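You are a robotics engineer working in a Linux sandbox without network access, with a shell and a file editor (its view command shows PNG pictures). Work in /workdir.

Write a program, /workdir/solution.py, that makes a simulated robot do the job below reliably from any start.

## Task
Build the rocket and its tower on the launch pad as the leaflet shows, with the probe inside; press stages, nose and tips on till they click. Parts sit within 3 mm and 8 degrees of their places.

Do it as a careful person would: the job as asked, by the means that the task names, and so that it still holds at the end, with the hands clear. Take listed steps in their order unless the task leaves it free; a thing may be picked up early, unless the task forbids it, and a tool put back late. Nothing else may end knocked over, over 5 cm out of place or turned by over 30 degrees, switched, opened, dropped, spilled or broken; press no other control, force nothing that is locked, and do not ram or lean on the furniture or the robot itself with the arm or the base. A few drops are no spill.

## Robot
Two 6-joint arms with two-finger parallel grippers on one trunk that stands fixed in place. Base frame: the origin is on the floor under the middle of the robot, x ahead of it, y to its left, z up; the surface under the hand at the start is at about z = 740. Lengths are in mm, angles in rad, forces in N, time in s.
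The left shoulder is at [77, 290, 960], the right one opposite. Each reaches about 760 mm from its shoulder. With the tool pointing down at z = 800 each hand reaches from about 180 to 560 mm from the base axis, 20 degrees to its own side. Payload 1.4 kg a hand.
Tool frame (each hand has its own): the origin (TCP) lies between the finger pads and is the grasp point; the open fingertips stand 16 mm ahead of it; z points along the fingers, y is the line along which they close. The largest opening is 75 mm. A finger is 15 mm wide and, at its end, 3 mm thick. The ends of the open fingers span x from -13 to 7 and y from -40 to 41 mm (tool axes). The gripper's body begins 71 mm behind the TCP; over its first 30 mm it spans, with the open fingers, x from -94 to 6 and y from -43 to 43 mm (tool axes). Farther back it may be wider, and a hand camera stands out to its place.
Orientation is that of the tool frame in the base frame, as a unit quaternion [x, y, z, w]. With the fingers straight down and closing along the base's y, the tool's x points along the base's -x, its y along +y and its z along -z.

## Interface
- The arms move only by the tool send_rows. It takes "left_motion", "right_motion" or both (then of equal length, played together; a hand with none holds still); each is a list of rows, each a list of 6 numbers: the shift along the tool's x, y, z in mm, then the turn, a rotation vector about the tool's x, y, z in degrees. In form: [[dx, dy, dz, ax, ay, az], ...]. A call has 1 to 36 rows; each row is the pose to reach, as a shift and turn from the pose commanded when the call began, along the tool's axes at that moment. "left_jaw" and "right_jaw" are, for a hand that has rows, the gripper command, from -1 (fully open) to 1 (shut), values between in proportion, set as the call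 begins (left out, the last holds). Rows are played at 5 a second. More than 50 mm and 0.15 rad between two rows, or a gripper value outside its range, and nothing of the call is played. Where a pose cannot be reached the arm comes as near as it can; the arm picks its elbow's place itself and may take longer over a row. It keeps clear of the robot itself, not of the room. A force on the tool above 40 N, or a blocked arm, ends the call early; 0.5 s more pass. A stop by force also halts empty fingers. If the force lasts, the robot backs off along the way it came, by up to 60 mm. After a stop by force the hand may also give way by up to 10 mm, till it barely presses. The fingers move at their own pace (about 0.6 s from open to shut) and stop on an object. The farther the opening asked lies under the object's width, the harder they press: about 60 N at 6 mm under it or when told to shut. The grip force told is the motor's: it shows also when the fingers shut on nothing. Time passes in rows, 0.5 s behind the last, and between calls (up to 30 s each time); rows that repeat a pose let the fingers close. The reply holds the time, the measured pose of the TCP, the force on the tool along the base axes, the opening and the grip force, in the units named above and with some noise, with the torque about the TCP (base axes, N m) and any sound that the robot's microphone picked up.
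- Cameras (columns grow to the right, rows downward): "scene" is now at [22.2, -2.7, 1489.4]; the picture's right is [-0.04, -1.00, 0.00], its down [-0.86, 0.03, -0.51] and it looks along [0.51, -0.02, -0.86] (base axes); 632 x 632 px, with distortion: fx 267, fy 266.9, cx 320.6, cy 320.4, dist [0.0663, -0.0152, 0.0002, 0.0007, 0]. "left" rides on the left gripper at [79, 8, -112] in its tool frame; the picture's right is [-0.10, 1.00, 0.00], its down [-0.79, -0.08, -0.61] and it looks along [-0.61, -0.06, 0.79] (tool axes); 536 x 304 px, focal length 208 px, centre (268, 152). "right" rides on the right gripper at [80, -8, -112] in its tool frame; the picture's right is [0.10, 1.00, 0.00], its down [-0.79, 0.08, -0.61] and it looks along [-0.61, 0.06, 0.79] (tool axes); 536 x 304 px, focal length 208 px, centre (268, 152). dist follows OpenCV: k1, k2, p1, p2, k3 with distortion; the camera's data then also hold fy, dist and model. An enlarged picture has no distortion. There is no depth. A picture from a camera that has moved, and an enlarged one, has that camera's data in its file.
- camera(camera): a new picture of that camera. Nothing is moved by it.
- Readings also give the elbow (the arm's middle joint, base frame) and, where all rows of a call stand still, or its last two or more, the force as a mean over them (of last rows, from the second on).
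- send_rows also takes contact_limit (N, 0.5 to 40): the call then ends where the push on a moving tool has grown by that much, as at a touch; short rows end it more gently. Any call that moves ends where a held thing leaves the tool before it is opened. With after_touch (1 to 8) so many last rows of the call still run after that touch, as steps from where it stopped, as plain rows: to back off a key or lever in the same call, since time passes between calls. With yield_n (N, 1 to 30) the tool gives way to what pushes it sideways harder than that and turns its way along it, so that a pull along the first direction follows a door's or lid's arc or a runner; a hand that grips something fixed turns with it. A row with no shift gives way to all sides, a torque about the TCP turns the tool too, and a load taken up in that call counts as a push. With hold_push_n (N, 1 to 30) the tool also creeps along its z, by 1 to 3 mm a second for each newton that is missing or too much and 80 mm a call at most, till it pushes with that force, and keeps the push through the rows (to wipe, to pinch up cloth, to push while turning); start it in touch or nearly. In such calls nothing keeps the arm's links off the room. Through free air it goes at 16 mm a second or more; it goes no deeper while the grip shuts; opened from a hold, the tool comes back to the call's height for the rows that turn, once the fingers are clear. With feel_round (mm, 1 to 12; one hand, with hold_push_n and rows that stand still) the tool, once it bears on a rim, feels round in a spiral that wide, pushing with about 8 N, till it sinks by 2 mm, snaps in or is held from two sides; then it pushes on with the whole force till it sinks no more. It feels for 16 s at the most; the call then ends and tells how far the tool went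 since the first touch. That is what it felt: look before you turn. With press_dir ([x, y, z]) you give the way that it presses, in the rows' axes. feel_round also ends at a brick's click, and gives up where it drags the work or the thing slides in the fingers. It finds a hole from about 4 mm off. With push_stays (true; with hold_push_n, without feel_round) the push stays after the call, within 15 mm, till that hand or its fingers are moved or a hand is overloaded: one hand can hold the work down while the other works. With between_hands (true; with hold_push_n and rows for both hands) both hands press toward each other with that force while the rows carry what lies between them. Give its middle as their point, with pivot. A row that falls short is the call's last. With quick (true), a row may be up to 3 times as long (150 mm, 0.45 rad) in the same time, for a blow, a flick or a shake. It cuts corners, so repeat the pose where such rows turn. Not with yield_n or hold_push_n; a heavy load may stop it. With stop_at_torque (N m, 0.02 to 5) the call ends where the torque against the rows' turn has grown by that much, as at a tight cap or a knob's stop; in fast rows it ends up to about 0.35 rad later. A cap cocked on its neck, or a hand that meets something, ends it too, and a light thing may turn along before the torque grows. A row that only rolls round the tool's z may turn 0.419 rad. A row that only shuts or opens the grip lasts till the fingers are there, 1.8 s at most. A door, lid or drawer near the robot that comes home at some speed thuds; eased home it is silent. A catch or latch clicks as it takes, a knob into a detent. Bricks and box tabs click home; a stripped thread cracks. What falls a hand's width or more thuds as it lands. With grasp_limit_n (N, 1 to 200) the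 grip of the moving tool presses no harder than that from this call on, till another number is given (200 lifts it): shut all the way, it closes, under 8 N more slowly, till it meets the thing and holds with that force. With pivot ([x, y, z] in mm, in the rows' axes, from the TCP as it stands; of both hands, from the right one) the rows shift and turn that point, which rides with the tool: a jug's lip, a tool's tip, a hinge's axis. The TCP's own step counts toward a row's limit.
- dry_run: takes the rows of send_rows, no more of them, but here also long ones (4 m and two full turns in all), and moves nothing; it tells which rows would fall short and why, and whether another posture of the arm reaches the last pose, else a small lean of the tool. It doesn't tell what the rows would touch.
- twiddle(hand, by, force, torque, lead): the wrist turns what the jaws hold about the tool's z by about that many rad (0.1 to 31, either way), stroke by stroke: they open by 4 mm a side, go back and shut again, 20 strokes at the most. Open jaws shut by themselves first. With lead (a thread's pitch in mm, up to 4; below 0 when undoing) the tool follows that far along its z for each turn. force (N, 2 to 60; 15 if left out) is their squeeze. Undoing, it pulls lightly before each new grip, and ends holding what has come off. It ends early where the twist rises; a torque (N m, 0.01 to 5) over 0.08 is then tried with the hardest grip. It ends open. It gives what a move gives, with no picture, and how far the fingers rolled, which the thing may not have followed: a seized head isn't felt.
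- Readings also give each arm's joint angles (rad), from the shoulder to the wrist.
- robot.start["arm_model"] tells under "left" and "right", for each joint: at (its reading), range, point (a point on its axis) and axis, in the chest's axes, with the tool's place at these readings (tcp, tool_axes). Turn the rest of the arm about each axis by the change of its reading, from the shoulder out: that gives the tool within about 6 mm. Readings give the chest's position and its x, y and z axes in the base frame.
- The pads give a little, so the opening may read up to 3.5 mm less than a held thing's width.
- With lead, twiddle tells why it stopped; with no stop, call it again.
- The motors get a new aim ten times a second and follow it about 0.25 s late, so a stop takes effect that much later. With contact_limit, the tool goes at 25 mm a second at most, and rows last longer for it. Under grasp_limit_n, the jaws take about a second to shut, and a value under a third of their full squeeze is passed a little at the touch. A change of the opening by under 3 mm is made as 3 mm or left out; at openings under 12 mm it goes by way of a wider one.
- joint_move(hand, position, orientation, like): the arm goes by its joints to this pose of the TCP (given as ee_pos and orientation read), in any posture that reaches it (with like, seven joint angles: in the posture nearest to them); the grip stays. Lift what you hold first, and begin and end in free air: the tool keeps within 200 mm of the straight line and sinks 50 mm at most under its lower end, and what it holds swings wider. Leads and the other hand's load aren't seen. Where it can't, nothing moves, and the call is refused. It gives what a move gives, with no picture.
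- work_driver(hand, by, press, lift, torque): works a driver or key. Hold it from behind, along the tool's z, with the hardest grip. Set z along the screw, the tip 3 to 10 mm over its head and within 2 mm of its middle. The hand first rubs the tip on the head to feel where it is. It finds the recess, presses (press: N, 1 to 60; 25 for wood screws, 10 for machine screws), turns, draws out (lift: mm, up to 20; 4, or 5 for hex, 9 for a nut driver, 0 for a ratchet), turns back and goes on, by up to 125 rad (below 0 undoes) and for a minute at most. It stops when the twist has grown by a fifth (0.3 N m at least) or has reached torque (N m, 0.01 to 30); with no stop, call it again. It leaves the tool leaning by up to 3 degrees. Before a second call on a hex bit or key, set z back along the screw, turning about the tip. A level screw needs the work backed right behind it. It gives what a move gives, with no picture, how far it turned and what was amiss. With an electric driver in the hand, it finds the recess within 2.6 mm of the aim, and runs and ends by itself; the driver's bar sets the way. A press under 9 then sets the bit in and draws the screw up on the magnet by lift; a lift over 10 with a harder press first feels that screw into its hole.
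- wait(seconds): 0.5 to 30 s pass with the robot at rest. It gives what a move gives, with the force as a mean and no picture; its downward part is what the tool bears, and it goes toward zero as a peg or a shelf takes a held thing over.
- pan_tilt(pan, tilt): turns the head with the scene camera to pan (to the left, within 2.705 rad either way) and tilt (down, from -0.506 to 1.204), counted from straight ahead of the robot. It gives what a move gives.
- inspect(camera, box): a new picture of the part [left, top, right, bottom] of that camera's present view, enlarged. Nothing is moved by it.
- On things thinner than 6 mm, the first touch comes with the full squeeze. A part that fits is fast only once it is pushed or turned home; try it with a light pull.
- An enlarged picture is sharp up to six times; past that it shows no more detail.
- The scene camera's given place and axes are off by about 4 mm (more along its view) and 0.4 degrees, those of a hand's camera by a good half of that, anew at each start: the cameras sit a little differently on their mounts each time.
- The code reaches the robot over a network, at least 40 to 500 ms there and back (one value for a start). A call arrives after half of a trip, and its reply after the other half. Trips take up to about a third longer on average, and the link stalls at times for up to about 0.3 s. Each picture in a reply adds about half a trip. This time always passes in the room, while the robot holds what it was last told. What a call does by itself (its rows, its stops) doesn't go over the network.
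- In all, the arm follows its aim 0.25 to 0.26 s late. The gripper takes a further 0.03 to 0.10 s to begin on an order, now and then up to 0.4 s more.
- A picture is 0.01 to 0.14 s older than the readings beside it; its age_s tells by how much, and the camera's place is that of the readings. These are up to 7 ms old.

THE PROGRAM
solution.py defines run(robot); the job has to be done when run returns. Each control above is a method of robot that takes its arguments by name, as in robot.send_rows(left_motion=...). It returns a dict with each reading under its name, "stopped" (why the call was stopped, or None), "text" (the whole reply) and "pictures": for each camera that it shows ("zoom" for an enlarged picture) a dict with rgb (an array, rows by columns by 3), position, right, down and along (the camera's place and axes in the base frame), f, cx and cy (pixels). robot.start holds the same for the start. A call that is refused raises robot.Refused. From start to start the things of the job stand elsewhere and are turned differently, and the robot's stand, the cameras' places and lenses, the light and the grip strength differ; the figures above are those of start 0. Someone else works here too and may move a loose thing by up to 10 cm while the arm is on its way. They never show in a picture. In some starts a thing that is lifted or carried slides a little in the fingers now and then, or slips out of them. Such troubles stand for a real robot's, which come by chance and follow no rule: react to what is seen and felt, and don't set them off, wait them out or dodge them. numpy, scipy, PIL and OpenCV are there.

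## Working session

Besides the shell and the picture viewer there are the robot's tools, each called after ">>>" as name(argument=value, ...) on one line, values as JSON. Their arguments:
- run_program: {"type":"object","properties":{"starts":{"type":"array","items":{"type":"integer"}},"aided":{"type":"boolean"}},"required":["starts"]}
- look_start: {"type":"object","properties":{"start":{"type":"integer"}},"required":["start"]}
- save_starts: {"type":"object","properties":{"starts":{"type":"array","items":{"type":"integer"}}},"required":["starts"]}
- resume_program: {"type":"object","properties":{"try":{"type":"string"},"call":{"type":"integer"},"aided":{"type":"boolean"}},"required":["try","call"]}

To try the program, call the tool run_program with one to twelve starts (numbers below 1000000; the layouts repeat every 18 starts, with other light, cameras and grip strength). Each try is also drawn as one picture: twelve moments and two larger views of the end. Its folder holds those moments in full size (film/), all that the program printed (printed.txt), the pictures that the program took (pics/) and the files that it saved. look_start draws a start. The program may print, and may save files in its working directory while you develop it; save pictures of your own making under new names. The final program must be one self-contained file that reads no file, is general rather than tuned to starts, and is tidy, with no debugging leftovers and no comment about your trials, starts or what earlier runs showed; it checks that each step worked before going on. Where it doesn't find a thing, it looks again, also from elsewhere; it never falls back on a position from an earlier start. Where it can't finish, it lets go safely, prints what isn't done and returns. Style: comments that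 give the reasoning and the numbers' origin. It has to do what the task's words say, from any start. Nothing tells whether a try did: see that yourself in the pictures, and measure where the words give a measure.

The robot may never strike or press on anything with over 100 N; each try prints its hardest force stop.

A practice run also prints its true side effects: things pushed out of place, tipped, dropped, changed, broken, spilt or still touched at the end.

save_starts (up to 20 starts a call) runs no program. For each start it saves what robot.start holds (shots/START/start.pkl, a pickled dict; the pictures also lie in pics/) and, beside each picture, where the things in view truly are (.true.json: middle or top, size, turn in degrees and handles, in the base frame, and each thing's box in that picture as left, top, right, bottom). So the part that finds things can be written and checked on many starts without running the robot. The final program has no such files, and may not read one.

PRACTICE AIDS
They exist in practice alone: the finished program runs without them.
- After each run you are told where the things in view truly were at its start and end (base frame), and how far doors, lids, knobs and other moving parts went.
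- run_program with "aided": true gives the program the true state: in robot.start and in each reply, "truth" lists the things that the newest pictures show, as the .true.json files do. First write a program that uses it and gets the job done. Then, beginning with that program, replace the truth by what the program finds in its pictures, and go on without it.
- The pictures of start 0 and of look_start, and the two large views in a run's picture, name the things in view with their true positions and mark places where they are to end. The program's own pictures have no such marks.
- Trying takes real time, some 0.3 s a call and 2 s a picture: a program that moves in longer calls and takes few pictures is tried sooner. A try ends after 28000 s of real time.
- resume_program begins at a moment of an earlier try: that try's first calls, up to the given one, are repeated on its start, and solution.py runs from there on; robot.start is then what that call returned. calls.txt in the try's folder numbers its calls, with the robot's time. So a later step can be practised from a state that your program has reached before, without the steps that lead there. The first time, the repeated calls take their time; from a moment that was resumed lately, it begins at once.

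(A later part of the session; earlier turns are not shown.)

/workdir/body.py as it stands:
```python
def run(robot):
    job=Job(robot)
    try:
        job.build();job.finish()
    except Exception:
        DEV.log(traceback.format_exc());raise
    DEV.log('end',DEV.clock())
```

```bash
cd /workdir && ls && wc -l src/*.py hooks.py body.py && cat src/p0*.py src/p1*.py
```

```text
__pycache__
bak
body.py
bundle.py
dev.py
dims.py
exp1.py
hooks.py
kin.py
kin_test.py
lib.py
mk.sh
mk2.sh
mont.py
pics
plot.py
runs
shots
solution.py
src
start0
t1.py
t10.py
t11.py
t2.py
t20.py
t21.py
t22.py
t23.py
t24.py
t25.py
t26.py
t27.py
t28.py
t29.py
t3.py
t30.py
t4.py
t5.py
t6.py
t7.py
t8.py
t9.py
tiles
tmp
tools.py
truth.py
    77 src/p0_head.py
   161 src/p1_shapes.py
   119 src/p2_kinematics.py
   142 src/p3_edges.py
   192 src/p4_parts.py
   175 src/p5_belief.py
   249 src/p6_arm.py
   171 src/p7_plan.py
   196 src/p8_find.py
   217 src/p8b_scene.py
   383 src/p9_job.py
    28 hooks.py
     7 body.py
  2117 total
import collections
import itertools

import cv2
import numpy as np
from scipy.spatial import ConvexHull
from scipy.spatial.transform import Rotation

# ---------------------------------------------------------------------------
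# Poses (4 x 4 matrices, mm) and twists (turn in rad, then shift in mm)
# ---------------------------------------------------------------------------

TABLE_Z = 740.0
DEG = np.pi / 180


def pose(R=None, t=(0, 0, 0)):
    T = np.eye(4)
    if R is not None:
        T[:3, :3] = R
    T[:3, 3] = t
    return T


def shift(x, y, z):
    return pose(t=(x, y, z))


def rot(axis, angle):
    """A turn about the x (0), y (1) or z (2) axis."""
    T = np.eye(4)
    i, j = (axis + 1) % 3, (axis + 2) % 3
    T[i, i] = T[j, j] = np.cos(angle)
    T[j, i] = np.sin(angle)
    T[i, j] = -T[j, i]
    return T


def inverse(T):
    return pose(T[:3, :3].T, -T[:3, :3].T @ T[:3, 3])


def apply(T, points):
    return np.asarray(points, float) @ T[:3, :3].T + T[:3, 3]


def small_pose(twist):
    return pose(Rotation.from_rotvec(twist[:3]).as_matrix(), twist[3:])


def twist_of(T):
    return np.r_[Rotation.from_matrix(T[:3, :3]).as_rotvec(), T[:3, 3]]


def adjoint(T):
    """Takes a twist in the frame T to the same twist in T's parent frame."""
    A = np.zeros((6, 6))
    A[:3, :3] = A[3:, 3:] = T[:3, :3]
    A[3:, :3] = np.cross(T[:3, 3], T[:3, :3].T).T
    return A


def unit(v):
    return v / (np.linalg.norm(v, axis=-1, keepdims=True) + 1e-12)


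def wrap(angle, period=2 * np.pi):
    return (angle + period / 2) % period - period / 2


def yaw_of(T):
    return np.arctan2(T[1, 0], T[0, 0])


def on_table(x, y, yaw=0.0):
    return shift(x, y, TABLE_Z) @ rot(2, yaw)


# ---------------------------------------------------------------------------
# Shapes: turned solids and convex blocks, which rays can hit and which have edges
# ---------------------------------------------------------------------------

# Colours as the scene camera shows them in neutral light: on walls, which the wood tints, and on tops.
# UNKNOWN stands for whatever has no one colour (a lattice, print, the room).
(UNKNOWN, WOOD, WHITE, RED, BLUE, BLACK, YELLOW, NAVY, SILVER, SLATE, GREY, RUBBER, GOLD) = range(13)
WALLS = np.array([(0, 0, 0), (108, 77, 52), (159, 149, 143), (118, 36, 32), (41, 65, 121), (39, 32, 29),
                  (145, 111, 23), (40, 35, 44), (145, 144, 146), (64, 63, 68), (62, 60, 63), (35, 34, 35),
                  (135, 98, 31)], np.float32)
TOPS = np.array([(0, 0, 0), (154, 113, 77), (220, 219, 218), (169, 44, 46), (51, 94, 180), (56, 55, 56),
                 (220, 183, 46), (36, 40, 66), (171, 170, 173), (92, 93, 101), (108, 106, 112), (48, 47, 48),
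                 (205, 163, 74)], np.float32)
EDGE_STEP = 1.6     # mm between the points at which an edge is looked for


def fractions(length):
    n = int(length / EDGE_STEP + 0.37) + 1
    return (np.arange(n) + 0.5) / n


class Turned:
    """A solid of revolution. Its outline runs from the axis at the bottom out, up and back in;
    each (radius, height, colour) gives the colour of the stretch that ends there."""

    def __init__(self, outline, at=(0, 0)):
        self.r, self.z, colour = np.array(outline, float).T
        self.colour = colour[1:].astype(int)
        self.at = np.array([at[0], at[1], 0.0])
        self.dr, self.dz = np.diff(self.r), np.diff(self.z)

    def fixed_edges(self):
        """Rings where the colour changes or the outline bends by over 20 degrees."""
        slope = np.arctan2(self.dz, self.dr)
        for k in range(1, len(self.dr)):
            if self.colour[k] != self.colour[k - 1] or abs(wrap(slope[k] - slope[k - 1])) > 20 * DEG:
                a = 2 * np.pi * fractions(2 * np.pi * self.r[k])
                c, s = np.cos(a), np.sin(a)
                yield (np.c_[self.r[k] * c, self.r[k] * s, self.z[k] + 0 * a] + self.at,
                       np.c_[-s, c, 0 * a])

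    def outline_edges(self, eye):
        """The lines along which the sight from `eye` grazes each conical stretch."""
        e = eye - self.at
        for r, z, dr, dz in zip(self.r, self.z, self.dr, self.dz):
            if dz < 1.5:
                continue
            cos = (r + dr * (e[2] - z) / dz) / (np.hypot(e[0], e[1]) + 1e-9)
            if abs(cos) < 1:
                s = fractions(np.hypot(dr, dz))[:, None]
                for a in np.arctan2(e[1], e[0]) + np.arccos(cos) * np.array([-1, 1]):
                    along = np.array([dr * np.cos(a), dr * np.sin(a), dz])
                    foot = np.array([r * np.cos(a), r * np.sin(a), z]) + self.at
                    yield foot + s * along, np.tile(unit(along), (len(s), 1))

    def hit(self, eye, rays):
        """For each ray: distance to the first face it meets, that face's normal and its colour."""
        e = eye - self.at
        dx, dy, dw = rays.T[:, :, None]
        r, z, dr = self.r[:-1], self.z[:-1], self.dr
        flat = np.abs(self.dz) < 0.05
        dz = np.where(flat, 1.0, self.dz)
        r0, r1 = r + dr * (e[2] - z) / dz, dr * dw / dz     # the cone's radius along the ray
        a, b = dx * dx + dy * dy - r1 * r1, e[0] * dx + e[1] * dy - r0 * r1
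        with np.errstate(invalid='ignore', divide='ignore'):
            root = np.sqrt(b * b - a * (e[0] ** 2 + e[1] ** 2 - r0 * r0))
            t = np.where(flat, (z - e[2]) / dw, (-b - np.sign(dz) * root) / a)
            s = np.where(flat, (np.hypot(e[0] + t * dx, e[1] + t * dy) - r) / (dr + 1e-9),
                         (e[2] + t * dw - z) / dz)
            t = np.where((s >= 0) & (s <= 1) & (t > 0), t, np.inf)
        k = t.argmin(1)
        t = t.min(1)
        out = unit(e[:2] + np.where(np.isfinite(t), t, 0)[:, None] * rays[:, :2])
        return t, unit(np.c_[out * self.dz[k, None], -dr[k]]), self.colour[k]

    def corners(self):
        a = np.arange(12) * np.pi / 6
        return np.vstack([np.c_[r * np.cos(a), r * np.sin(a), z + 0 * a]
                          for r, z in zip(self.r, self.z)]) + self.at


class Block:
    """The convex hull of some points, in one colour."""

    def __init__(self, points, colour):
        self.points, self.colour = np.array(points, float), colour
        self.hull = ConvexHull(self.points)
        self.planes = np.unique(self.hull.equations.round(5), axis=0)

    def fixed_edges(self):
        """Creases of over 20 degrees."""
        hull, ends = self.hull, []
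        for i, others in enumerate(hull.neighbors):
            for j in others[others > i]:
                if hull.equations[i, :3] @ hull.equations[j, :3] < np.cos(20 * DEG):
                    ends.append(sorted(set(hull.simplices[i]) & set(hull.simplices[j])))
        for a, b in self.points[sorted(ends)]:
            s = fractions(np.linalg.norm(b - a))[:, None]
            yield a + s * (b - a), np.tile(unit(b - a), (len(s), 1))

    def outline_edges(self, eye):
        return ()

    def hit(self, eye, rays):
        rate = rays @ self.planes[:, :3].T + 1e-12
        t = -(self.planes[:, :3] @ eye + self.planes[:, 3]) / rate
        entry = np.where(rate < 0, t, -np.inf)
        t_in, t_out = entry.max(1), np.where(rate > 0, t, np.inf).min(1)
        return (np.where((t_in < t_out) & (t_in > 0), t_in, np.inf),
                self.planes[entry.argmax(1), :3], np.full(len(rays), self.colour))

    def corners(self):
        return self.points


def box(xs, ys, zs, colour, place=np.eye(4)):
    return Block(apply(place, list(itertools.product(xs, ys, zs))), colour)


def prism(outline, zs, colour, place=np.eye(4)):
    return Block(apply(place, [(x, y, z) for x, y in outline for z in zs]), colour)


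def square_post(half, z0, z1, bevel, colour):
    """A square peg with a bevelled top."""
    return Block([(sx * h, sy * h, z) for sx in (-1, 1) for sy in (-1, 1)
                  for h, z in ((half, z0), (half, z1 - bevel), (half - bevel, z1))], colour)


QUARTERS = [rot(2, k * np.pi / 2) for k in range(4)]


class Shape:
    """Some solids that move together."""

    def __init__(self, solids):
        self.solids = solids
        self.corners = np.vstack([s.corners() for s in solids])
        self.centre = (self.corners.min(0) + self.corners.max(0)) / 2
        self.radius = np.linalg.norm(self.corners - self.centre, axis=1).max() + 0.5
        edges = [e for s in solids if np.any(s.colour != UNKNOWN) for e in s.fixed_edges()]
        self.fixed = [np.vstack(part) for part in zip(*edges)] if edges else [np.zeros((0, 3))] * 2

    def edges(self, eye):
        """Points on all edges that may show from `eye`, and the edges' directions there."""
        edges = [self.fixed] + [e for s in self.solids for e in s.outline_edges(eye)]
        return [np.vstack(part) for part in zip(*edges)]

    def hit(self, eye, rays):
        return first_hit([solid.hit(eye, rays) for solid in self.solids])


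def first_hit(hits):
    best, normal, colour = hits[0]
    for t, n, c in hits[1:]:
        nearer = t < best
        best[nearer], normal[nearer], colour[nearer] = t[nearer], n[nearer], c[nearer]
    return best, normal, colour
```

```bash
cd /workdir && cat src/p2*.py src/p4*.py
```

```text
# ---------------------------------------------------------------------------
# The arm: robot.start["arm_model"] in closed form. The joints q are the heading, three pitch
# joints, the wrist's roll and its twist; poses are in the frame of the first joint.
# ---------------------------------------------------------------------------

Q_MIN = np.array([-2.0, -1.5, -1.25, -3.1, -1.53, -2.05])   # the elbow stays 5 degrees from straight
Q_MAX = np.array([2.0, 2.05, 1.48, -0.035, 1.53, 2.05])
AXES = (2, 1, 1, 1, 0, 2)
LINKS = np.array([(20, 0, 0), (0, 0, 264), (245, 0, 60), (0, 0, -74), (0, 0, 0), (-44, 0, -166.3)], float)
FULL_OPENING = 75.0
TOOL_DOWN = np.diag([-1.0, 1.0, -1.0, 1.0])
PINCH = np.array([0.5, 0.0, 9.0])       # the middle of the fingers' last 15 mm, in the tool frame


def joint_frames(q):
    """For joints (..., 6): the frames (..., 7, 4, 4) of the six joints and of the tool."""
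    q = np.asarray(q, float)
    frames = np.empty(q.shape[:-1] + (7, 4, 4))
    T = np.broadcast_to(np.eye(4), q.shape[:-1] + (4, 4)).copy()
    for k, axis in enumerate(AXES):
        i, j = (axis + 1) % 3, (axis + 2) % 3
        c, s = np.cos(q[..., k, None]), np.sin(q[..., k, None])
        T[..., i], T[..., j] = c * T[..., i] + s * T[..., j], c * T[..., j] - s * T[..., i]
        frames[..., k, :, :] = T
        T[..., :3, 3] += T[..., :3, :3] @ LINKS[k]
    frames[..., 6, :, :] = T @ TOOL_DOWN
    return frames


def forward(q):
    return joint_frames(q)[..., 6, :, :]


def backward(T):
    """Joints for tool poses (..., 4, 4), elbow up; NaN where the arm is too short."""
    R = T[..., :3, :3] * np.diag(TOOL_DOWN)[:3]
    wrist = T[..., :3, 3] - R @ LINKS[5]
    heading = np.arctan2(wrist[..., 1], wrist[..., 0])
    c, s = np.cos(heading)[..., None], np.sin(heading)[..., None]
    ahead, aside = c * R[..., 0, :] + s * R[..., 1, :], c * R[..., 1, :] - s * R[..., 0, :]
    pitch = np.arctan2(ahead[..., 2], R[..., 2, 2])
    x = np.hypot(wrist[..., 0], wrist[..., 1]) - LINKS[0, 0] - LINKS[3, 2] * np.sin(pitch)
    z = wrist[..., 2] - LINKS[3, 2] * np.cos(pitch)
    upper, fore = np.linalg.norm(LINKS[1:3], axis=1)
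    with np.errstate(invalid='ignore'):
        bend = np.arccos((x * x + z * z - upper ** 2 - fore ** 2) / (2 * upper * fore))
    shoulder = np.arctan2(x, z) - np.arctan2(fore * np.sin(bend), upper + fore * np.cos(bend))
    elbow = bend - np.arctan2(LINKS[2, 0], LINKS[2, 2])
    return np.stack([heading, shoulder, elbow, pitch - shoulder - elbow,
                     -np.arcsin(np.clip(aside[..., 2], -1, 1)), np.arctan2(aside[..., 0], aside[..., 1])], -1)


def screws(q):
    """The twist (6 x 6, one column a joint) that each joint gives the tool."""
    frames = joint_frames(q)
    axes = frames[range(6), :3, AXES]
    return np.vstack([axes.T, np.cross(frames[:6, :3, 3], axes).T])


def gravity_torques(q):
    """About what each joint carries (N m), with half a kilogram to a kilogram and a half a link."""
    frames = joint_frames(q)
    places = frames[:, :3, 3]
    centres = np.vstack([(places[:4] + places[1:5]) / 2, places[4], apply(frames[6], (-40, 0, -100))])
    weights = 9.81 * np.array([0, 1.5, 1.0, 0.5, 0.4, 0.75])
    loads = np.c_[-centres[:, 1], centres[:, 0], np.zeros((6, 3)), -np.ones(6)] * weights[:, None]
    return (screws(q).T * np.cumsum(loads[::-1], 0)[::-1]).sum(1) / 1000


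def finger_back(z):
    """A finger is a wedge: straight at x = 7 on the camera's side, slanting on the other."""
    return np.interp(z, (-51, -39, 16), (-94, -60, -6))


def finger_thickness(z):
    return np.interp(z, (-60, 16), (27, 3))


def finger_balls():
    """Balls (x, y from the inner face, z, radius) that fill a finger."""
    balls = []
    for z, n in ((14.5, 3), (9, 4), (3, 4), (-4, 4), (-12, 4), (-21, 4), (-31, 4), (-43, 4), (-57, 5)):
        r = finger_thickness(z) / 2
        balls += [(x, r, z, r) for x in np.linspace(7.5 - 0.8 * r, finger_back(z) + 0.8 * r, n)]
    return np.array(balls)


FINGER_BALLS = finger_balls()
# The gripper's plate and motors, and the camera on its stalk (tool frame).
HAND_BALLS = np.array([(x, y, -80, 17) for x in (-4, -28, -52, -76) for y in (-30, 0, 30)]
                      + [(-46, 0, z, 34) for z in (-108, -138, -166)] + [(-70, 0, -98, 22)]
                      + [(x, 0, -115, 10) for x in (8, 26, 44, 62)] + [(83, 0, -120, 15)]
                      + [(x, y, z, 3) for x, z in ((99, -121), (88, -107)) for y in (-16, 0, 16)], float)
# Balls along the links: (joint frame, x, y, z, radius).
LINK_BALLS = np.array([(3, 0, 0, 0, 48), (3, 0, 0, -45, 42), (3, 45, 0, -74, 38), (3, 80, 0, -74, 38)]
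                      + [(2, x, 0, 60, 42) for x in (0, 50, 100, 150, 200)]
                      + [(1, 0, 0, z, 46) for z in (0, 60, 120, 180, 264)], float)


def hand_balls(tool, opening):
    """Centres (n, m, 3) and radii (m) of the balls that fill the hand at n tool poses."""
    local = np.zeros((len(tool), 2, len(FINGER_BALLS), 3)) + FINGER_BALLS[:, :3]
    local[..., 1] = (local[..., 1] + np.reshape(opening, (-1, 1, 1)) / 2) * [[1], [-1]]
    local = np.concatenate([local.reshape(len(tool), -1, 3), np.tile(HAND_BALLS[:, :3], (len(tool), 1, 1))], 1)
    return (local @ tool[:, :3, :3].transpose(0, 2, 1) + tool[:, None, :3, 3],
            np.r_[FINGER_BALLS[:, 3], FINGER_BALLS[:, 3], HAND_BALLS[:, 3]])


def link_balls(shoulder, q):
    frames = (shoulder @ joint_frames(q))[:, LINK_BALLS[:, 0].astype(int)]
    return np.einsum('nmij,mj->nmi', frames[..., :3, :3], LINK_BALLS[:, 1:4]) + frames[..., :3, 3], LINK_BALLS[:, 4]


FINGER_SHAPES = [Shape([Block([(x, side * y, z) for z in (16, -50) for x in (7.3, finger_back(max(z, -39)))
                               for y in (0, finger_thickness(z))], RUBBER),
                        box((-94, 8), (0, side * 28), (-66, -44), UNKNOWN)]) for side in (1, -1)]
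PALM_SHAPE = Shape([box((-94, 13), (-75, 75), (-90, -58), UNKNOWN)])


# ---------------------------------------------------------------------------
# The parts. Sizes are read off enlarged pictures; each frame has its origin under the part
# as it stands in the rocket, and z up.
# ---------------------------------------------------------------------------

SPINS = [rot(2, a * DEG) for a in range(0, 360, 10)]


def grips(width, points, headings=(0,)):
    """Tool poses that pinch a part at each (x, z), at every lean about the closing line; higher up
    where the fingertips' corners (7 mm from the pinch each way) would come within 3.5 mm of its foot."""
    return [(shift(x, 0, max(z, 3.5 + 7 * (np.cos(lean) + abs(np.sin(lean))))) @ rot(2, heading * DEG) @ rot(1, -lean)
             @ TOOL_DOWN @ shift(*-PINCH), width)
            for x, z in points for heading in headings for lean in np.arange(-180, 180, 7.5) * DEG]


def column(radius, top, x=0.0, y=0.0, half=(0.0, 0.0)):
    """An upright rounded box that a part fills: what the hand has to keep out of."""
    return (x, y, *half, radius, top)


def distances(points, room):
    """From each point (..., 3) to the nearest of some columns."""
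    x, y, yaw, half_x, half_y, radius, top = room.astype(np.float32).T
    px, py, pz = np.moveaxis(points.astype(np.float32), -1, 0)[..., None]
    dx, dy, c, s = px - x, py - y, np.cos(yaw), np.sin(yaw)
    a, b = np.maximum(np.abs(c * dx + s * dy) - half_x, 0), np.maximum(np.abs(c * dy - s * dx) - half_y, 0)
    a, b = np.maximum(np.sqrt(a * a + b * b) - radius, 0), np.maximum(pz - top, 0)
    return np.sqrt((a * a + b * b).min(-1, initial=1e8))


def stud(radius, z0, z1, colour):
    return [(radius, z0, colour), (radius, z1 - 1, colour), (radius - 1, z1, colour), (0, z1, colour)]


class Kind:
    """One sort of thing. `alike` are the turns after which it is the same; `lying` are its
    poses at rest on a table other than standing; `depth` is how far it slides into its seat.
    `makeshift` holds are good enough to bring it nearer, but not to fit it."""

    def __init__(self, name, solids, columns, holds=(), alike=(np.eye(4),), lying=(), depth=0.0, clicks=False,
                 makeshift=()):
        self.name, self.shape, self.columns = name, Shape(solids), np.array(columns, float)
        holds = [(G, width, sound) for group, sound in ((holds, True), (makeshift, False))
                 for G, width in group if self.fits_in_hand(G, width)]
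        self.grips, self.widths, self.sound = (np.array([hold[k] for hold in holds]) for k in range(3))
        self.alike, self.round = np.array(alike), alike is SPINS
        self.depth, self.clicks = depth, clicks
        self.height = self.shape.corners[:, 2].max()
        self.rests = [np.eye(4)]
        for R in lying:
            self.rests.append(shift(*-apply(R, self.shape.centre)[:2], -apply(R, self.shape.corners)[:, 2].min()) @ R)

    def fits_in_hand(self, G, width):
        """Do only the fingers' inner faces touch the part?"""
        centres, radii = hand_balls(G[None], width + 1)
        gaps = distances(centres[0], self.room(np.eye(4))) - radii
        return ((gaps > np.where(np.arange(len(radii)) < 2 * len(FINGER_BALLS), 0, 5)) | (centres[0, :, 2] < -radii - 5)).all()

    def nearest(self, T, goal):
        """T, turned by that one of the like turns which brings it nearest to `goal`."""
        return T @ self.alike[np.trace((inverse(goal) @ T @ self.alike)[:, :3, :3], axis1=1, axis2=2).argmax()]

    def room(self, T):
        """The columns that it fills at a pose, as (x, y, yaw, half length, half width, radius, top)."""
        if T[2, 2] > 0.97:
            c = self.columns
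            return np.c_[apply(T, c[:, [0, 1, 5]])[:, :2], np.full(len(c), yaw_of(T)), c[:, 2:5], c[:, 5] + T[2, 3]]
        heading = np.arctan2(T[1, 2], T[0, 2])
        corners = apply(rot(2, -heading) @ T, self.shape.corners)
        low, high = corners.min(0), corners.max(0)
        return np.array([[*apply(rot(2, heading), (low + high) / 2)[:2], heading, *(high - low)[:2] / 2, 0, high[2]]])


class Assembly:
    """Things that stand on one another, as one upright kind with one shape."""
    rests = alike = [np.eye(4)]

    def __init__(self, things):
        self.things, self.shape = things, self
        self.corners = np.vstack([apply(T, shape.corners) for shape, T in things])
        self.centre = (self.corners.min(0) + self.corners.max(0)) / 2
        self.radius = np.linalg.norm(self.corners - self.centre, axis=1).max() + 0.5

    def edges(self, eye):
        edges = [(shape.edges(apply(inverse(T), eye)), T) for shape, T in self.things]
        return (np.vstack([apply(T, points) for (points, _), T in edges]),
                np.vstack([along @ T[:3, :3].T for (_, along), T in edges]))

    def hit(self, eye, rays):
        hits = [(shape.hit(apply(inverse(T), eye), rays @ T[:3, :3]), T) for shape, T in self.things]
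        return first_hit([(t, normal @ T[:3, :3].T, colour) for (t, normal, colour), T in hits])


def tail_solids():
    """A nozzle, a core with the stud, and four sectors whose lips form the T-slots."""
    solids = [Turned([(0, 0, 0), (18.7, 0, BLACK), (18, 15, BLACK), (24, 15, WHITE), (24, 20, WHITE),
                      (12.7, 20, WHITE)] + stud(12.7, 59.5, 68, WHITE)[1:]),
              prism([apply(Q, (13.1, y, 0))[:2] for Q in QUARTERS for y in (-4.4, 4.4)], (20, 59.5), WHITE)]
    arc = np.linspace(np.arcsin(4.4 / 24), np.arccos(4.4 / 24), 12)
    for Q in QUARTERS:
        solids.append(prism([*(24 * np.c_[np.cos(arc), np.sin(arc)]), (13.1, 4.4), (4.4, 13.1)], (20, 59.5), WHITE, Q))
        solids += [prism([(20.4, 2.4 * s), (23.9, 2.4 * s), (23.6, 4.4 * s), (20.4, 4.4 * s)], (20, 58), WHITE, Q)
                   for s in (-1, 1)]
    return solids


PAD_TOP = 12.3
PINS = [apply(Q, (33.23, 33.23, 0))[:2] for Q in QUARTERS]
SOCKET_Y = 90.0
RACK_TOP = 6.0
RACK_ROWS = (-54, -18, 18, 54)
RACK_SLOTS = [shift(-23, y, RACK_TOP) for y in RACK_ROWS]
ON_SIDE = [rot(1, 90 * DEG)]

PAD = Kind('pad',
           [box((-73.6, 73.6), (-73.6, 111.7), (1.5, PAD_TOP), SLATE),
            box((-73.6, 73.6), (-73.6, 111.7), (0, 1.5), UNKNOWN), square_post(5.85, PAD_TOP, 25.6, 1, SLATE)]
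           + [Turned([(0, PAD_TOP, 0)] + stud(3.75, PAD_TOP, 30, SLATE), pin) for pin in PINS]
           + [box((12.25, 16.8), (-16.8, 16.8), (PAD_TOP, 25), SLATE, shift(0, SOCKET_Y, 0) @ Q) for Q in QUARTERS],
           [column(0, PAD_TOP, 0, 19, (74, 93)), column(0, 26, half=(6, 6)), column(0, 25, 0, SOCKET_Y, (17, 17))]
           + [column(4, 30, *pin) for pin in PINS])
RACK = Kind('rack',
            [box((-25.3, 26.3), (-72, 72), (0, RACK_TOP), GREY)]
            + [box((-11.4, 22.5), (y + 2.7 * s, y + 6.4 * s), (RACK_TOP, 16), GREY) for y in RACK_ROWS for s in (-1, 1)],
            [column(0, RACK_TOP, half=(26, 72))] + [column(0, 16, 5.5, y, (17, 6.4)) for y in RACK_ROWS])
TAIL = Kind('tail', tail_solids(), [column(24, 60), column(13, 68)],
            grips(48, [(0, 38)], (25, 35, 45, 55, 65)), QUARTERS, [rot(1, 90 * DEG) @ rot(2, 45 * DEG)], depth=13.6)
FIN = Kind('fin',
           [box((0, 5.9), (-4, 4), (0, 39), RED),
            Block([(x, y, z) for x, z in ((5.9, 0), (46, 0), (46, 13), (11, 39), (5.9, 39)) for y in (-2.05, 2.05)], RED)],
           [column(0, 39, 3, 0, (3, 4))] + [column(0, top, x, 0, (5, 2)) for x, top in ((11, 39), (21, 35), (31, 28), (41, 20))],
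           grips(4.1, [(22, 23), (28, 22), (33, 21.5)], (0, 180)),
           lying=[rot(0, 88 * DEG), rot(0, -88 * DEG)], depth=40)
BOOSTER = Kind('booster',
               [Turned([(0, 0, 0), (10.6, 0, BLACK), (11.5, 18.7, BLACK), (12, 18.7, BLUE), (12, 53.5, BLUE),
                        (12, 59.7, WHITE), (12, 66, BLUE)] + stud(7.5, 66, 74, BLUE))],
               [column(12, 66), column(7.5, 74)], grips(24, [(0, 46), (0, 56)]), SPINS, ON_SIDE, depth=18)
TIP = Kind('tip',
           [Turned([(0, 0, 0), (12, 0, RED), (12, 7.5, RED), (10.4, 15, RED), (7.7, 20, RED), (3.8, 25, RED),
                    (1, 28.3, RED), (0, 28.3, RED)])],
           [column(12, 14), column(9.5, 21), column(5, 29)], grips(24, [(0, 11.5)]), SPINS, [rot(1, 108 * DEG)],
           depth=8, clicks=True, makeshift=grips(24, [(0, 17), (0, 22)]))
LOWER_TANK = Kind('lower tank',
                  [Turned([(0, 0, 0), (24, 0, WHITE), (24, 29.8, WHITE), (24, 34.7, RED), (24, 37, WHITE),
                           (24, 42, RED), (24, 46, WHITE)] + stud(15, 46, 55, WHITE))],
                  [column(24, 46), column(15, 55)], grips(48, [(0, 22), (0, 32)]), SPINS, ON_SIDE,
                  depth=8.5, clicks=True)
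COLLAR = Kind('collar',
              [Turned([(0, 0, 0), (24, 0, BLACK), (24, 8, BLACK), (20, 22, BLACK)] + stud(9, 22, 31, BLACK))],
              [column(24, 14), column(22, 22), column(9, 31)], grips(48, [(0, 11.5)]), SPINS, [rot(1, 106 * DEG)],
              depth=9, clicks=True)
UPPER_TANK = Kind('upper tank',
                  [Turned([(0, 0, 0), (20, 0, BLUE), (20, 19.3, BLUE), (20, 26.2, WHITE), (20, 30, BLUE)]
                          + stud(16.55, 30, 38, BLUE)[:3]
                          + [(12.2, 38, BLUE), (11.2, 37, BLUE), (11.2, 30, BLUE), (0, 30, BLUE)])],
                  [column(20, 30), column(16.6, 38)], grips(40, [(0, 15)]), SPINS, ON_SIDE, depth=9, clicks=True)
PROBE = Kind('probe',
             [Turned([(0, 0, 0), (11, 0, GOLD), (11, 11.5, GOLD), (11, 17.4, NAVY), (11, 21, GOLD),
                      (3.3, 26, GOLD), (7, 29.5, SILVER), (7, 31, SILVER), (0, 31, SILVER)])],
             [column(11, 23), column(7, 31)], grips(22, [(0, 20), (0, 13)]), SPINS, ON_SIDE, depth=8)
NOSE = Kind('nose',
            [Turned([(0, 34, 0), (13.5, 34, UNKNOWN), (17, 21, UNKNOWN), (17, 0, GREY), (20, 0, WHITE), (20, 22, WHITE),
                     (16.9, 34.1, WHITE), (13, 42.5, RED), (8.5, 49.5, RED), (2, 56.5, RED), (0, 57, RED)])],
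            [column(20, 30), column(17, 41), column(11, 52), column(5, 57)], grips(40, [(0, 13)]), SPINS,
            [rot(1, 104.5 * DEG), rot(1, 114 * DEG)], depth=8, clicks=True)
TOWER = Kind('tower',
             [box((-12, 12), (-12, 12), (0, 11), YELLOW), box((-12, 12), (-12, 12), (135, 140), YELLOW),
              square_post(5, 140, 154, 1, YELLOW), box((-11.5, 11.5), (-11.5, 11.5), (11, 135), UNKNOWN)]
             + [box((9.5, 12), (9.5, 12), (11, 135), YELLOW, Q) for Q in QUARTERS],
             [column(0, 140, half=(12, 12)), column(0, 154, half=(5, 5))], grips(24, [(0, 85), (0, 102)]), QUARTERS,
             ON_SIDE, depth=13)
TOWER_ARM = Kind('tower arm',
                 [box((5.3, 11), (-11, 11), (0, 13), YELLOW, Q) for Q in QUARTERS]
                 + [box(xs, (-7, 7), (0, 11.2), BLACK if k % 2 else YELLOW)
                    for k, xs in enumerate(itertools.pairwise((11, 39.6, 44.6, 49.7, 54.7, 59.8, 64.8, 66)))],
                 [column(0, 13, half=(11, 11)), column(0, 11, 38.5, 0, (27.5, 7))],
                 grips(22, [(0, 11.5)], (0, 180)) + grips(14, [(26, 11.5), (45, 11.5)], (0, 180)),
                 lying=[rot(0, 90 * DEG), rot(0, -90 * DEG)], depth=14,
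                 makeshift=grips(32, [(0, 11.5), (30, 11.5), (52, 11.5)], (-30, 30, 150, 210)))

# The leaflet, step by step: the part, the step that gave its seat (None: the pad), and its place there.
# Of like parts the far ones come first, so that the hand need not reach over the near ones.
STEPS = ([(TAIL, None, shift(0, 0, PAD_TOP))]
         + [(FIN, 0, QUARTERS[k] @ shift(13.6, 0, 19)) for k in (0, 1, 3, 2)]
         + [(BOOSTER, None, shift(*PINS[k], PAD_TOP)) for k in (0, 3, 1, 2)]
         + [(TIP, 5 + k, shift(0, 0, 66)) for k in range(4)]
         + [(LOWER_TANK, 0, shift(0, 0, 59.7)), (COLLAR, 13, shift(0, 0, 46)), (UPPER_TANK, 14, shift(0, 0, 22)),
            (PROBE, 15, shift(0, 0, 30)), (NOSE, 15, shift(0, 0, 30)), (TOWER, None, shift(0, SOCKET_Y, PAD_TOP)),
            (TOWER_ARM, 18, shift(0, 0, 140) @ rot(2, -90 * DEG))])
```

```bash
cd /workdir && cat src/p3*.py src/p5*.py
```

```text
# ---------------------------------------------------------------------------
# Pictures: where a shape's edges should show, and where they do
# ---------------------------------------------------------------------------

class Picture:
    """A picture without distortion; `given` is the camera's pose as the robot reports it."""

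    def __init__(self, data):
        self.rgb = np.asarray(data['rgb'], np.float32)
        self.f = data['f']
        self.centre = np.array([data['cx'], data['cy']]) - 0.5    # as array indices
        self.size = np.array(self.rgb.shape[1::-1])
        axes = np.array([data['right'], data['down'], data['along']]).T
        self.given = pose(Rotation.from_matrix(axes).as_matrix(), data['position'])
        self.turn = np.eye(4)       # from the camera to the picture, where that is not as it was taken
        self.blurred = {}

    def lens(self):
        return np.array([[self.f, 0, self.centre[0]], [0, self.f, self.centre[1]], [0, 0, 1]])

    def pixels(self, points):
        """Pixels of points that are given in the camera's frame."""
        return self.centre + self.f * points[..., :2] / np.maximum(points[..., 2:], 1e-3)

    def rays(self, pixels):
        return unit(np.c_[(pixels - self.centre) / self.f, np.ones(len(pixels))])

    def inside(self, pixels, margin=0):
        return np.all((pixels >= margin) & (pixels <= self.size - 1 - margin), axis=-1)

    def sample(self, pixels, blur=0.6):
        """Colours at an (n, m, 2) array of pixels."""
        if blur not in self.blurred:
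            self.blurred[blur] = cv2.GaussianBlur(self.rgb, (0, 0), blur)
        return cv2.remap(self.blurred[blur], pixels.astype(np.float32), None, cv2.INTER_LINEAR,
                         borderMode=cv2.BORDER_REPLICATE)


def cast(things, eye, rays):
    """Follows rays (base frame) into a list of (shape, pose). Gives the distance, the index of
    the thing met (-1 for none), its colour's name and the colour to be expected in a picture."""
    with np.errstate(divide='ignore'):
        depth = np.where(rays[:, 2] < -0.02, (TABLE_Z - eye[2]) / rays[:, 2], np.inf)
    colour = np.where(np.isfinite(depth), WOOD, UNKNOWN)
    which, upward = np.full(len(rays), -1), np.ones(len(rays))
    for i, (shape, T) in enumerate(things):
        to_centre = apply(T, shape.centre) - eye
        near = np.flatnonzero(to_centre @ to_centre - np.maximum(rays @ to_centre, 0) ** 2 < shape.radius ** 2)
        if len(near):
            t, normal, c = shape.hit(apply(inverse(T), eye), rays[near] @ T[:3, :3])
            first = t < depth[near]
            k = near[first]
            depth[k], which[k], colour[k], upward[k] = t[first], i, c[first], normal[first] @ T[2, :3]
    return depth, which, colour, WALLS[colour] + (TOPS - WALLS)[colour] * upward[:, None]


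class Edges:
    """The edge points of things[wanted] that show in a picture, each with the change of colour
    that is expected across it. Rays cast just to both sides of a point tell both."""

    def __init__(self, picture, camera, things, wanted, spacing=3.0):
        eye, to_camera = camera[:3, 3], inverse(camera)
        found = [(np.zeros((0, 3)),) * 2 + (np.zeros(0, int),) * 2]
        for i in wanted:
            shape, T = things[i]
            centre = apply(to_camera @ T, shape.centre)
            reach = 2 * picture.f * shape.radius / max(centre[2] - shape.radius, 1)
            if centre[2] > -shape.radius and picture.inside(picture.pixels(centre), -reach):
                points, along = shape.edges(apply(inverse(T), eye))
                every = int(spacing * np.linalg.norm(centre) / picture.f / EDGE_STEP) + 1
                index = np.arange(0, len(points), every)
                found.append((points[index], along[index], np.full(len(index), i), index))
        self.picture = picture
        self.points, self.along, self.owner, self.index = (np.concatenate(part) for part in zip(*found))
        self.place(camera, [T for _, T in things])
        self.keep((self.seen[:, 2] > 25) & picture.inside(self.pixel, 2))

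        distance = np.linalg.norm(self.seen, axis=1)
        aside = np.maximum(1.2, 0.3 * picture.f / distance)[:, None] * self.normal
        rays = picture.rays(np.vstack([self.pixel - aside, self.pixel + aside])) @ camera[:3, :3].T
        depth, which, colour, rgb = (a.reshape(2, len(distance), *a.shape[1:]) for a in cast(things, eye, rays))
        slack = 1.0 + 7.0 * distance / picture.f + 0.02 * distance
        own = (which == self.owner) & (np.abs(depth - distance) < slack)
        # Either side may be lit more or less than expected, so a change of hue counts more than one of brightness.
        values, vectors = np.linalg.eigh(np.eye(3) + np.einsum('kni,knj->nij', rgb, rgb) / 85 ** 2)
        self.whiten = vectors / np.sqrt(values)[:, None]
        self.contrast = np.einsum('nc,ncd->nd', rgb[1] - rgb[0], self.whiten)
        self.keep(own.any(0) & (depth > distance - slack).all(0) & (colour != UNKNOWN).all(0)
                  & (np.linalg.norm(rgb[1] - rgb[0], axis=1) > 20))

    def keep(self, mask):
        for name, value in list(vars(self).items()):
            if isinstance(value, np.ndarray):
                setattr(self, name, value[mask])

    def place(self, camera, poses):
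        """Projects the points for these poses of the camera and the things."""
        T = (inverse(camera) @ np.array(poses))[self.owner]
        self.seen = np.einsum('nij,nj->ni', T[:, :3, :3], self.points) + T[:, :3, 3]
        ahead = self.seen + 0.1 * np.einsum('nij,nj->ni', T[:, :3, :3], self.along)
        self.pixel = self.picture.pixels(self.seen)
        self.normal = unit(self.picture.pixels(ahead) - self.pixel)[:, ::-1] * [-1, 1]

    def jacobian(self):
        """Pixels across the edge for a twist of its thing, taken in the camera's frame."""
        n, p = self.normal, self.seen
        g = np.c_[n, -(n * p[:, :2]).sum(1) / p[:, 2]] * self.picture.f / p[:, 2:]
        return np.c_[np.cross(p, g), g]

    def strength(self, change):
        """How much (n, m, 3) changes of colour look like the expected ones, from 0 to 1."""
        size = np.linalg.norm(self.contrast, axis=1)[:, None]
        along = np.maximum(np.einsum('nmc,nc->nm', change, self.contrast) / size, 0)
        alike = along / (np.linalg.norm(change, axis=2) + 0.5)
        return along * alike ** 2 / (along + 0.25 * size + 2)

    def match(self, reach):
        """Looks across each edge up to `reach` px. Gives the offset to the likeliest step of
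        colour, and that step's strength."""
        step = 0.5 if reach <= 4 else 1.0 if reach <= 10 else 2.0
        s = np.arange(-int(reach / step) - 3, int(reach / step) + 4) * step
        line = self.pixel[:, None] + s[:, None] * self.normal[:, None]
        tangent = max(1.0, step) * (self.normal[:, ::-1] * [1, -1])[:, None]
        colour = sum(self.picture.sample(line + k * tangent, max(0.6, step * 0.7)) for k in (-1, 0, 1)) / 3
        change, s = (colour[:, 4:] - colour[:, :-4]) @ self.whiten, s[2:-2]
        steep = np.einsum('nmc,nc->nm', change, self.contrast)
        peak = (steep[:, 1:-1] >= steep[:, :-2]) & (steep[:, 1:-1] > steep[:, 2:])
        strength = self.strength(change)[:, 1:-1] * peak * self.picture.inside(line[:, 3:-3], 1)
        k = (strength * np.exp(-0.5 * (s[1:-1] / reach) ** 2)).argmax(1)
        rows = np.arange(len(k))
        a, b, c = (steep[rows, k + j] for j in range(3))
        return s[k + 1] + step * np.clip(0.5 * (a - c) / (a - 2 * b + c - 1e-9), -0.5, 0.5), strength[rows, k]

    def score(self, pixels, width):
        """Mean strength of the edges when they are put at (n, m, 2) pixels, for each of the m."""
        aside = width * self.normal[:, None]
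        blur = max(0.6, round(0.6 * width, 1))
        change = self.picture.sample(pixels + aside, blur) - self.picture.sample(pixels - aside, blur)
        return (self.strength(change @ self.whiten) * self.picture.inside(pixels)).mean(0)


# ---------------------------------------------------------------------------
# What is known: one Kalman filter holds the errors of the arms, of the cameras and of all poses,
# so that each picture improves both the things in it and the arm that carries the camera.
# ---------------------------------------------------------------------------

def spread(turn, move):
    """Standard deviations of a twist, from degrees and mm (one number, or one an axis)."""
    return np.r_[np.broadcast_to(turn, 3) * DEG, np.broadcast_to(move, 3)]


class Belief:
    SIZE = 300      # six numbers for each frame and 24 for each arm, with room to spare

    def __init__(self):
        self.P = np.zeros((self.SIZE, self.SIZE))
        self.members, self.used = [], 0

    def enrol(self, member, count):
        self.members.append(member)
        self.used += count
        return slice(self.used - count, self.used)

    def reset(self, slot, covariance):
        self.P[slot], self.P[:, slot] = 0, 0
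        self.P[slot, slot] = covariance

    def update(self, A, information, pull):
        """Takes in a measurement of A x, given in information form about the present values."""
        PA = self.P @ A.T
        damping = np.linalg.inv(np.eye(len(A)) + information @ A @ PA)
        step = PA @ damping @ pull
        self.P -= PA @ damping @ information @ PA.T
        self.P = (self.P + self.P.T) / 2
        for member in self.members:
            member.correct(step[member.slot])


class Frame:
    """An estimated pose T in a parent frame (None: the base). Its error is a twist in itself."""

    def __init__(self, belief, parent, T, sigma):
        self.belief, self.slot = belief, belief.enrol(self, 6)
        self.put(parent, T, sigma)

    def put(self, parent, T, sigma, axes=np.eye(4)):
        """Starts afresh; `sigma` holds along `axes`, a pose in this frame."""
        self.parent, self.T = parent, T
        self.belief.reset(self.slot, 0)
        self.loosen(sigma, axes)

    def loosen(self, sigma, axes=np.eye(4)):
        B = adjoint(axes) * sigma
        self.belief.P[self.slot, self.slot] += B @ B.T

    def settle(self, T, sigma):
        """Takes it as known, to `sigma`, that the pose is T."""
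        A = np.eye(Belief.SIZE)[self.slot]
        self.belief.update(A, np.diag(sigma ** -2), twist_of(inverse(self.T) @ T) / sigma ** 2)

    def correct(self, step):
        self.T = self.T @ small_pose(step)

    def world(self):
        return self.parent.world() @ self.T if self.parent else self.T

    def jacobian(self):
        """This frame's twist in the base frame for each error in the filter."""
        J = self.parent.jacobian() if self.parent else np.zeros((6, Belief.SIZE))
        J[:, self.slot] += adjoint(self.world())
        return J


class Body(Frame):
    """A thing on the table, in the rack, in a hand or on the rocket."""

    def __init__(self, belief, kind, parent=None, T=np.eye(4), sigma=np.zeros(6)):
        self.kind = kind
        self.built = False          # has it been put in its place, and checked there?
        self.lost = parent is None
        self.doubts = 0             # pictures in a row that should have shown it and did not
        super().__init__(belief, parent, T, sigma)

    def relabel(self, turn):
        """Turns its frame by one of the turns after which it is the same."""
        self.T, A, P = self.T @ turn, adjoint(inverse(turn)), self.belief.P
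        P[self.slot] = A @ P[self.slot]
        P[:, self.slot] = P[:, self.slot] @ A.T

    def line(self):
        """It, and the bodies that it stands on."""
        return [self] + (self.parent.line() if isinstance(self.parent, Body) else [])


class Fit:
    """Moves some things as one, by a twist in the frame `pivot`, till their edges lie on those in
    a picture. `prior` is the twist's covariance. `share` is the part of the edges that is met."""

    FEWEST = 12     # edge points under which a picture tells nothing

    def __init__(self, picture, camera, things, moving, pivot, prior, rng):
        self.picture, self.camera, self.things, self.moving, self.pivot = picture, camera, things, moving, pivot
        self.twist, self.information = np.zeros(6), np.zeros((6, 6))
        self.share = self.count = 0
        values, vectors = np.linalg.eigh(prior)
        self.root = vectors * np.sqrt(np.maximum(values, 1e-14))    # twist = root @ (unit normal numbers)
        self.normal_twist = np.zeros(6)
        edges = self.edges(3.0)
        if edges is not None and self.blur(edges) > 1.5:
            self.search(rng)
            edges = self.edges(3.0)
        if edges is not None:
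            self.refine(edges)

    def poses(self):
        M = self.pivot @ small_pose(self.twist) @ inverse(self.pivot)
        return [M @ T if i in self.moving else T for i, (_, T) in enumerate(self.things)]

    def edges(self, spacing):
        things = [(shape, T) for (shape, _), T in zip(self.things, self.poses())]
        edges = Edges(self.picture, self.camera, things, self.moving, spacing)
        return edges if len(edges.pixel) >= self.FEWEST * 3 / spacing else None

    def slopes(self, edges):
        return edges.jacobian() @ adjoint(inverse(self.camera) @ self.pivot) @ self.root

    def blur(self, edges):
        """How far (px) the edges may be off."""
        return np.sqrt((self.slopes(edges) ** 2).sum(1).mean())

    def search(self, rng):
        """Draws poses from the prior, then ever closer round the best ones."""
        edges = self.edges(5.0)
        if edges is None:
            return
        edges.keep(rng.permutation(len(edges.pixel))[:160])
        local = apply(inverse(self.pivot) @ self.camera, edges.seen)
        to_camera = inverse(self.camera) @ self.pivot
        blur, scale, best = self.blur(edges), 1.3, np.zeros((1, 6))
        while True:
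            draws = np.vstack([best, best[rng.integers(len(best), size=900)] + scale * rng.standard_normal((900, 6))])
            twists = draws @ self.root.T
            moved = local @ Rotation.from_rotvec(twists[:, :3]).as_matrix().transpose(0, 2, 1) + twists[:, None, 3:]
            pixels = self.picture.pixels(apply(to_camera, moved)).transpose(1, 0, 2)
            score = edges.score(pixels, max(1.0, 0.3 * scale * blur)) - 0.004 * (draws ** 2).sum(1)
            best = draws[np.argsort(-score)[:12]]
            if scale * blur < 2.5:
                break
            scale *= 0.5
        self.normal_twist = best[0]
        self.twist = self.root @ self.normal_twist

    def refine(self, edges):
        for reach in (4, 3, 2, 2):
            edges.place(self.camera, self.poses())
            offset, strength = edges.match(reach)
            noise = max(0.45, reach / 4)
            # Neighbouring points share their errors: four of them count as one.
            weight = strength * (strength > 0.1) / (1 + (offset / noise) ** 2) ** 2 / noise ** 2 / 4
            J = edges.jacobian() @ adjoint(inverse(self.camera) @ self.pivot)
            self.information = J.T @ (J * weight[:, None])
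            self.pull = J.T @ (weight * offset) + self.information @ self.twist
            self.normal_twist = np.linalg.solve(np.eye(6) + self.root.T @ self.information @ self.root,
                                                self.root.T @ self.pull)
            self.twist = self.root @ self.normal_twist
        clear = np.minimum(np.linalg.norm(edges.contrast, axis=1), 50)
        self.share = np.average((strength > 0.2) & (np.abs(offset) < 1.3), weights=clear)
        self.count = len(offset)
        self.surprise = np.linalg.norm(self.normal_twist)

    def measurement(self, floor):
        """Information and pull, allowing for an error of `floor` in the shape itself."""
        damping = np.linalg.inv(np.eye(6) + self.information * floor ** 2)
        return damping @ self.information, damping @ self.pull
```

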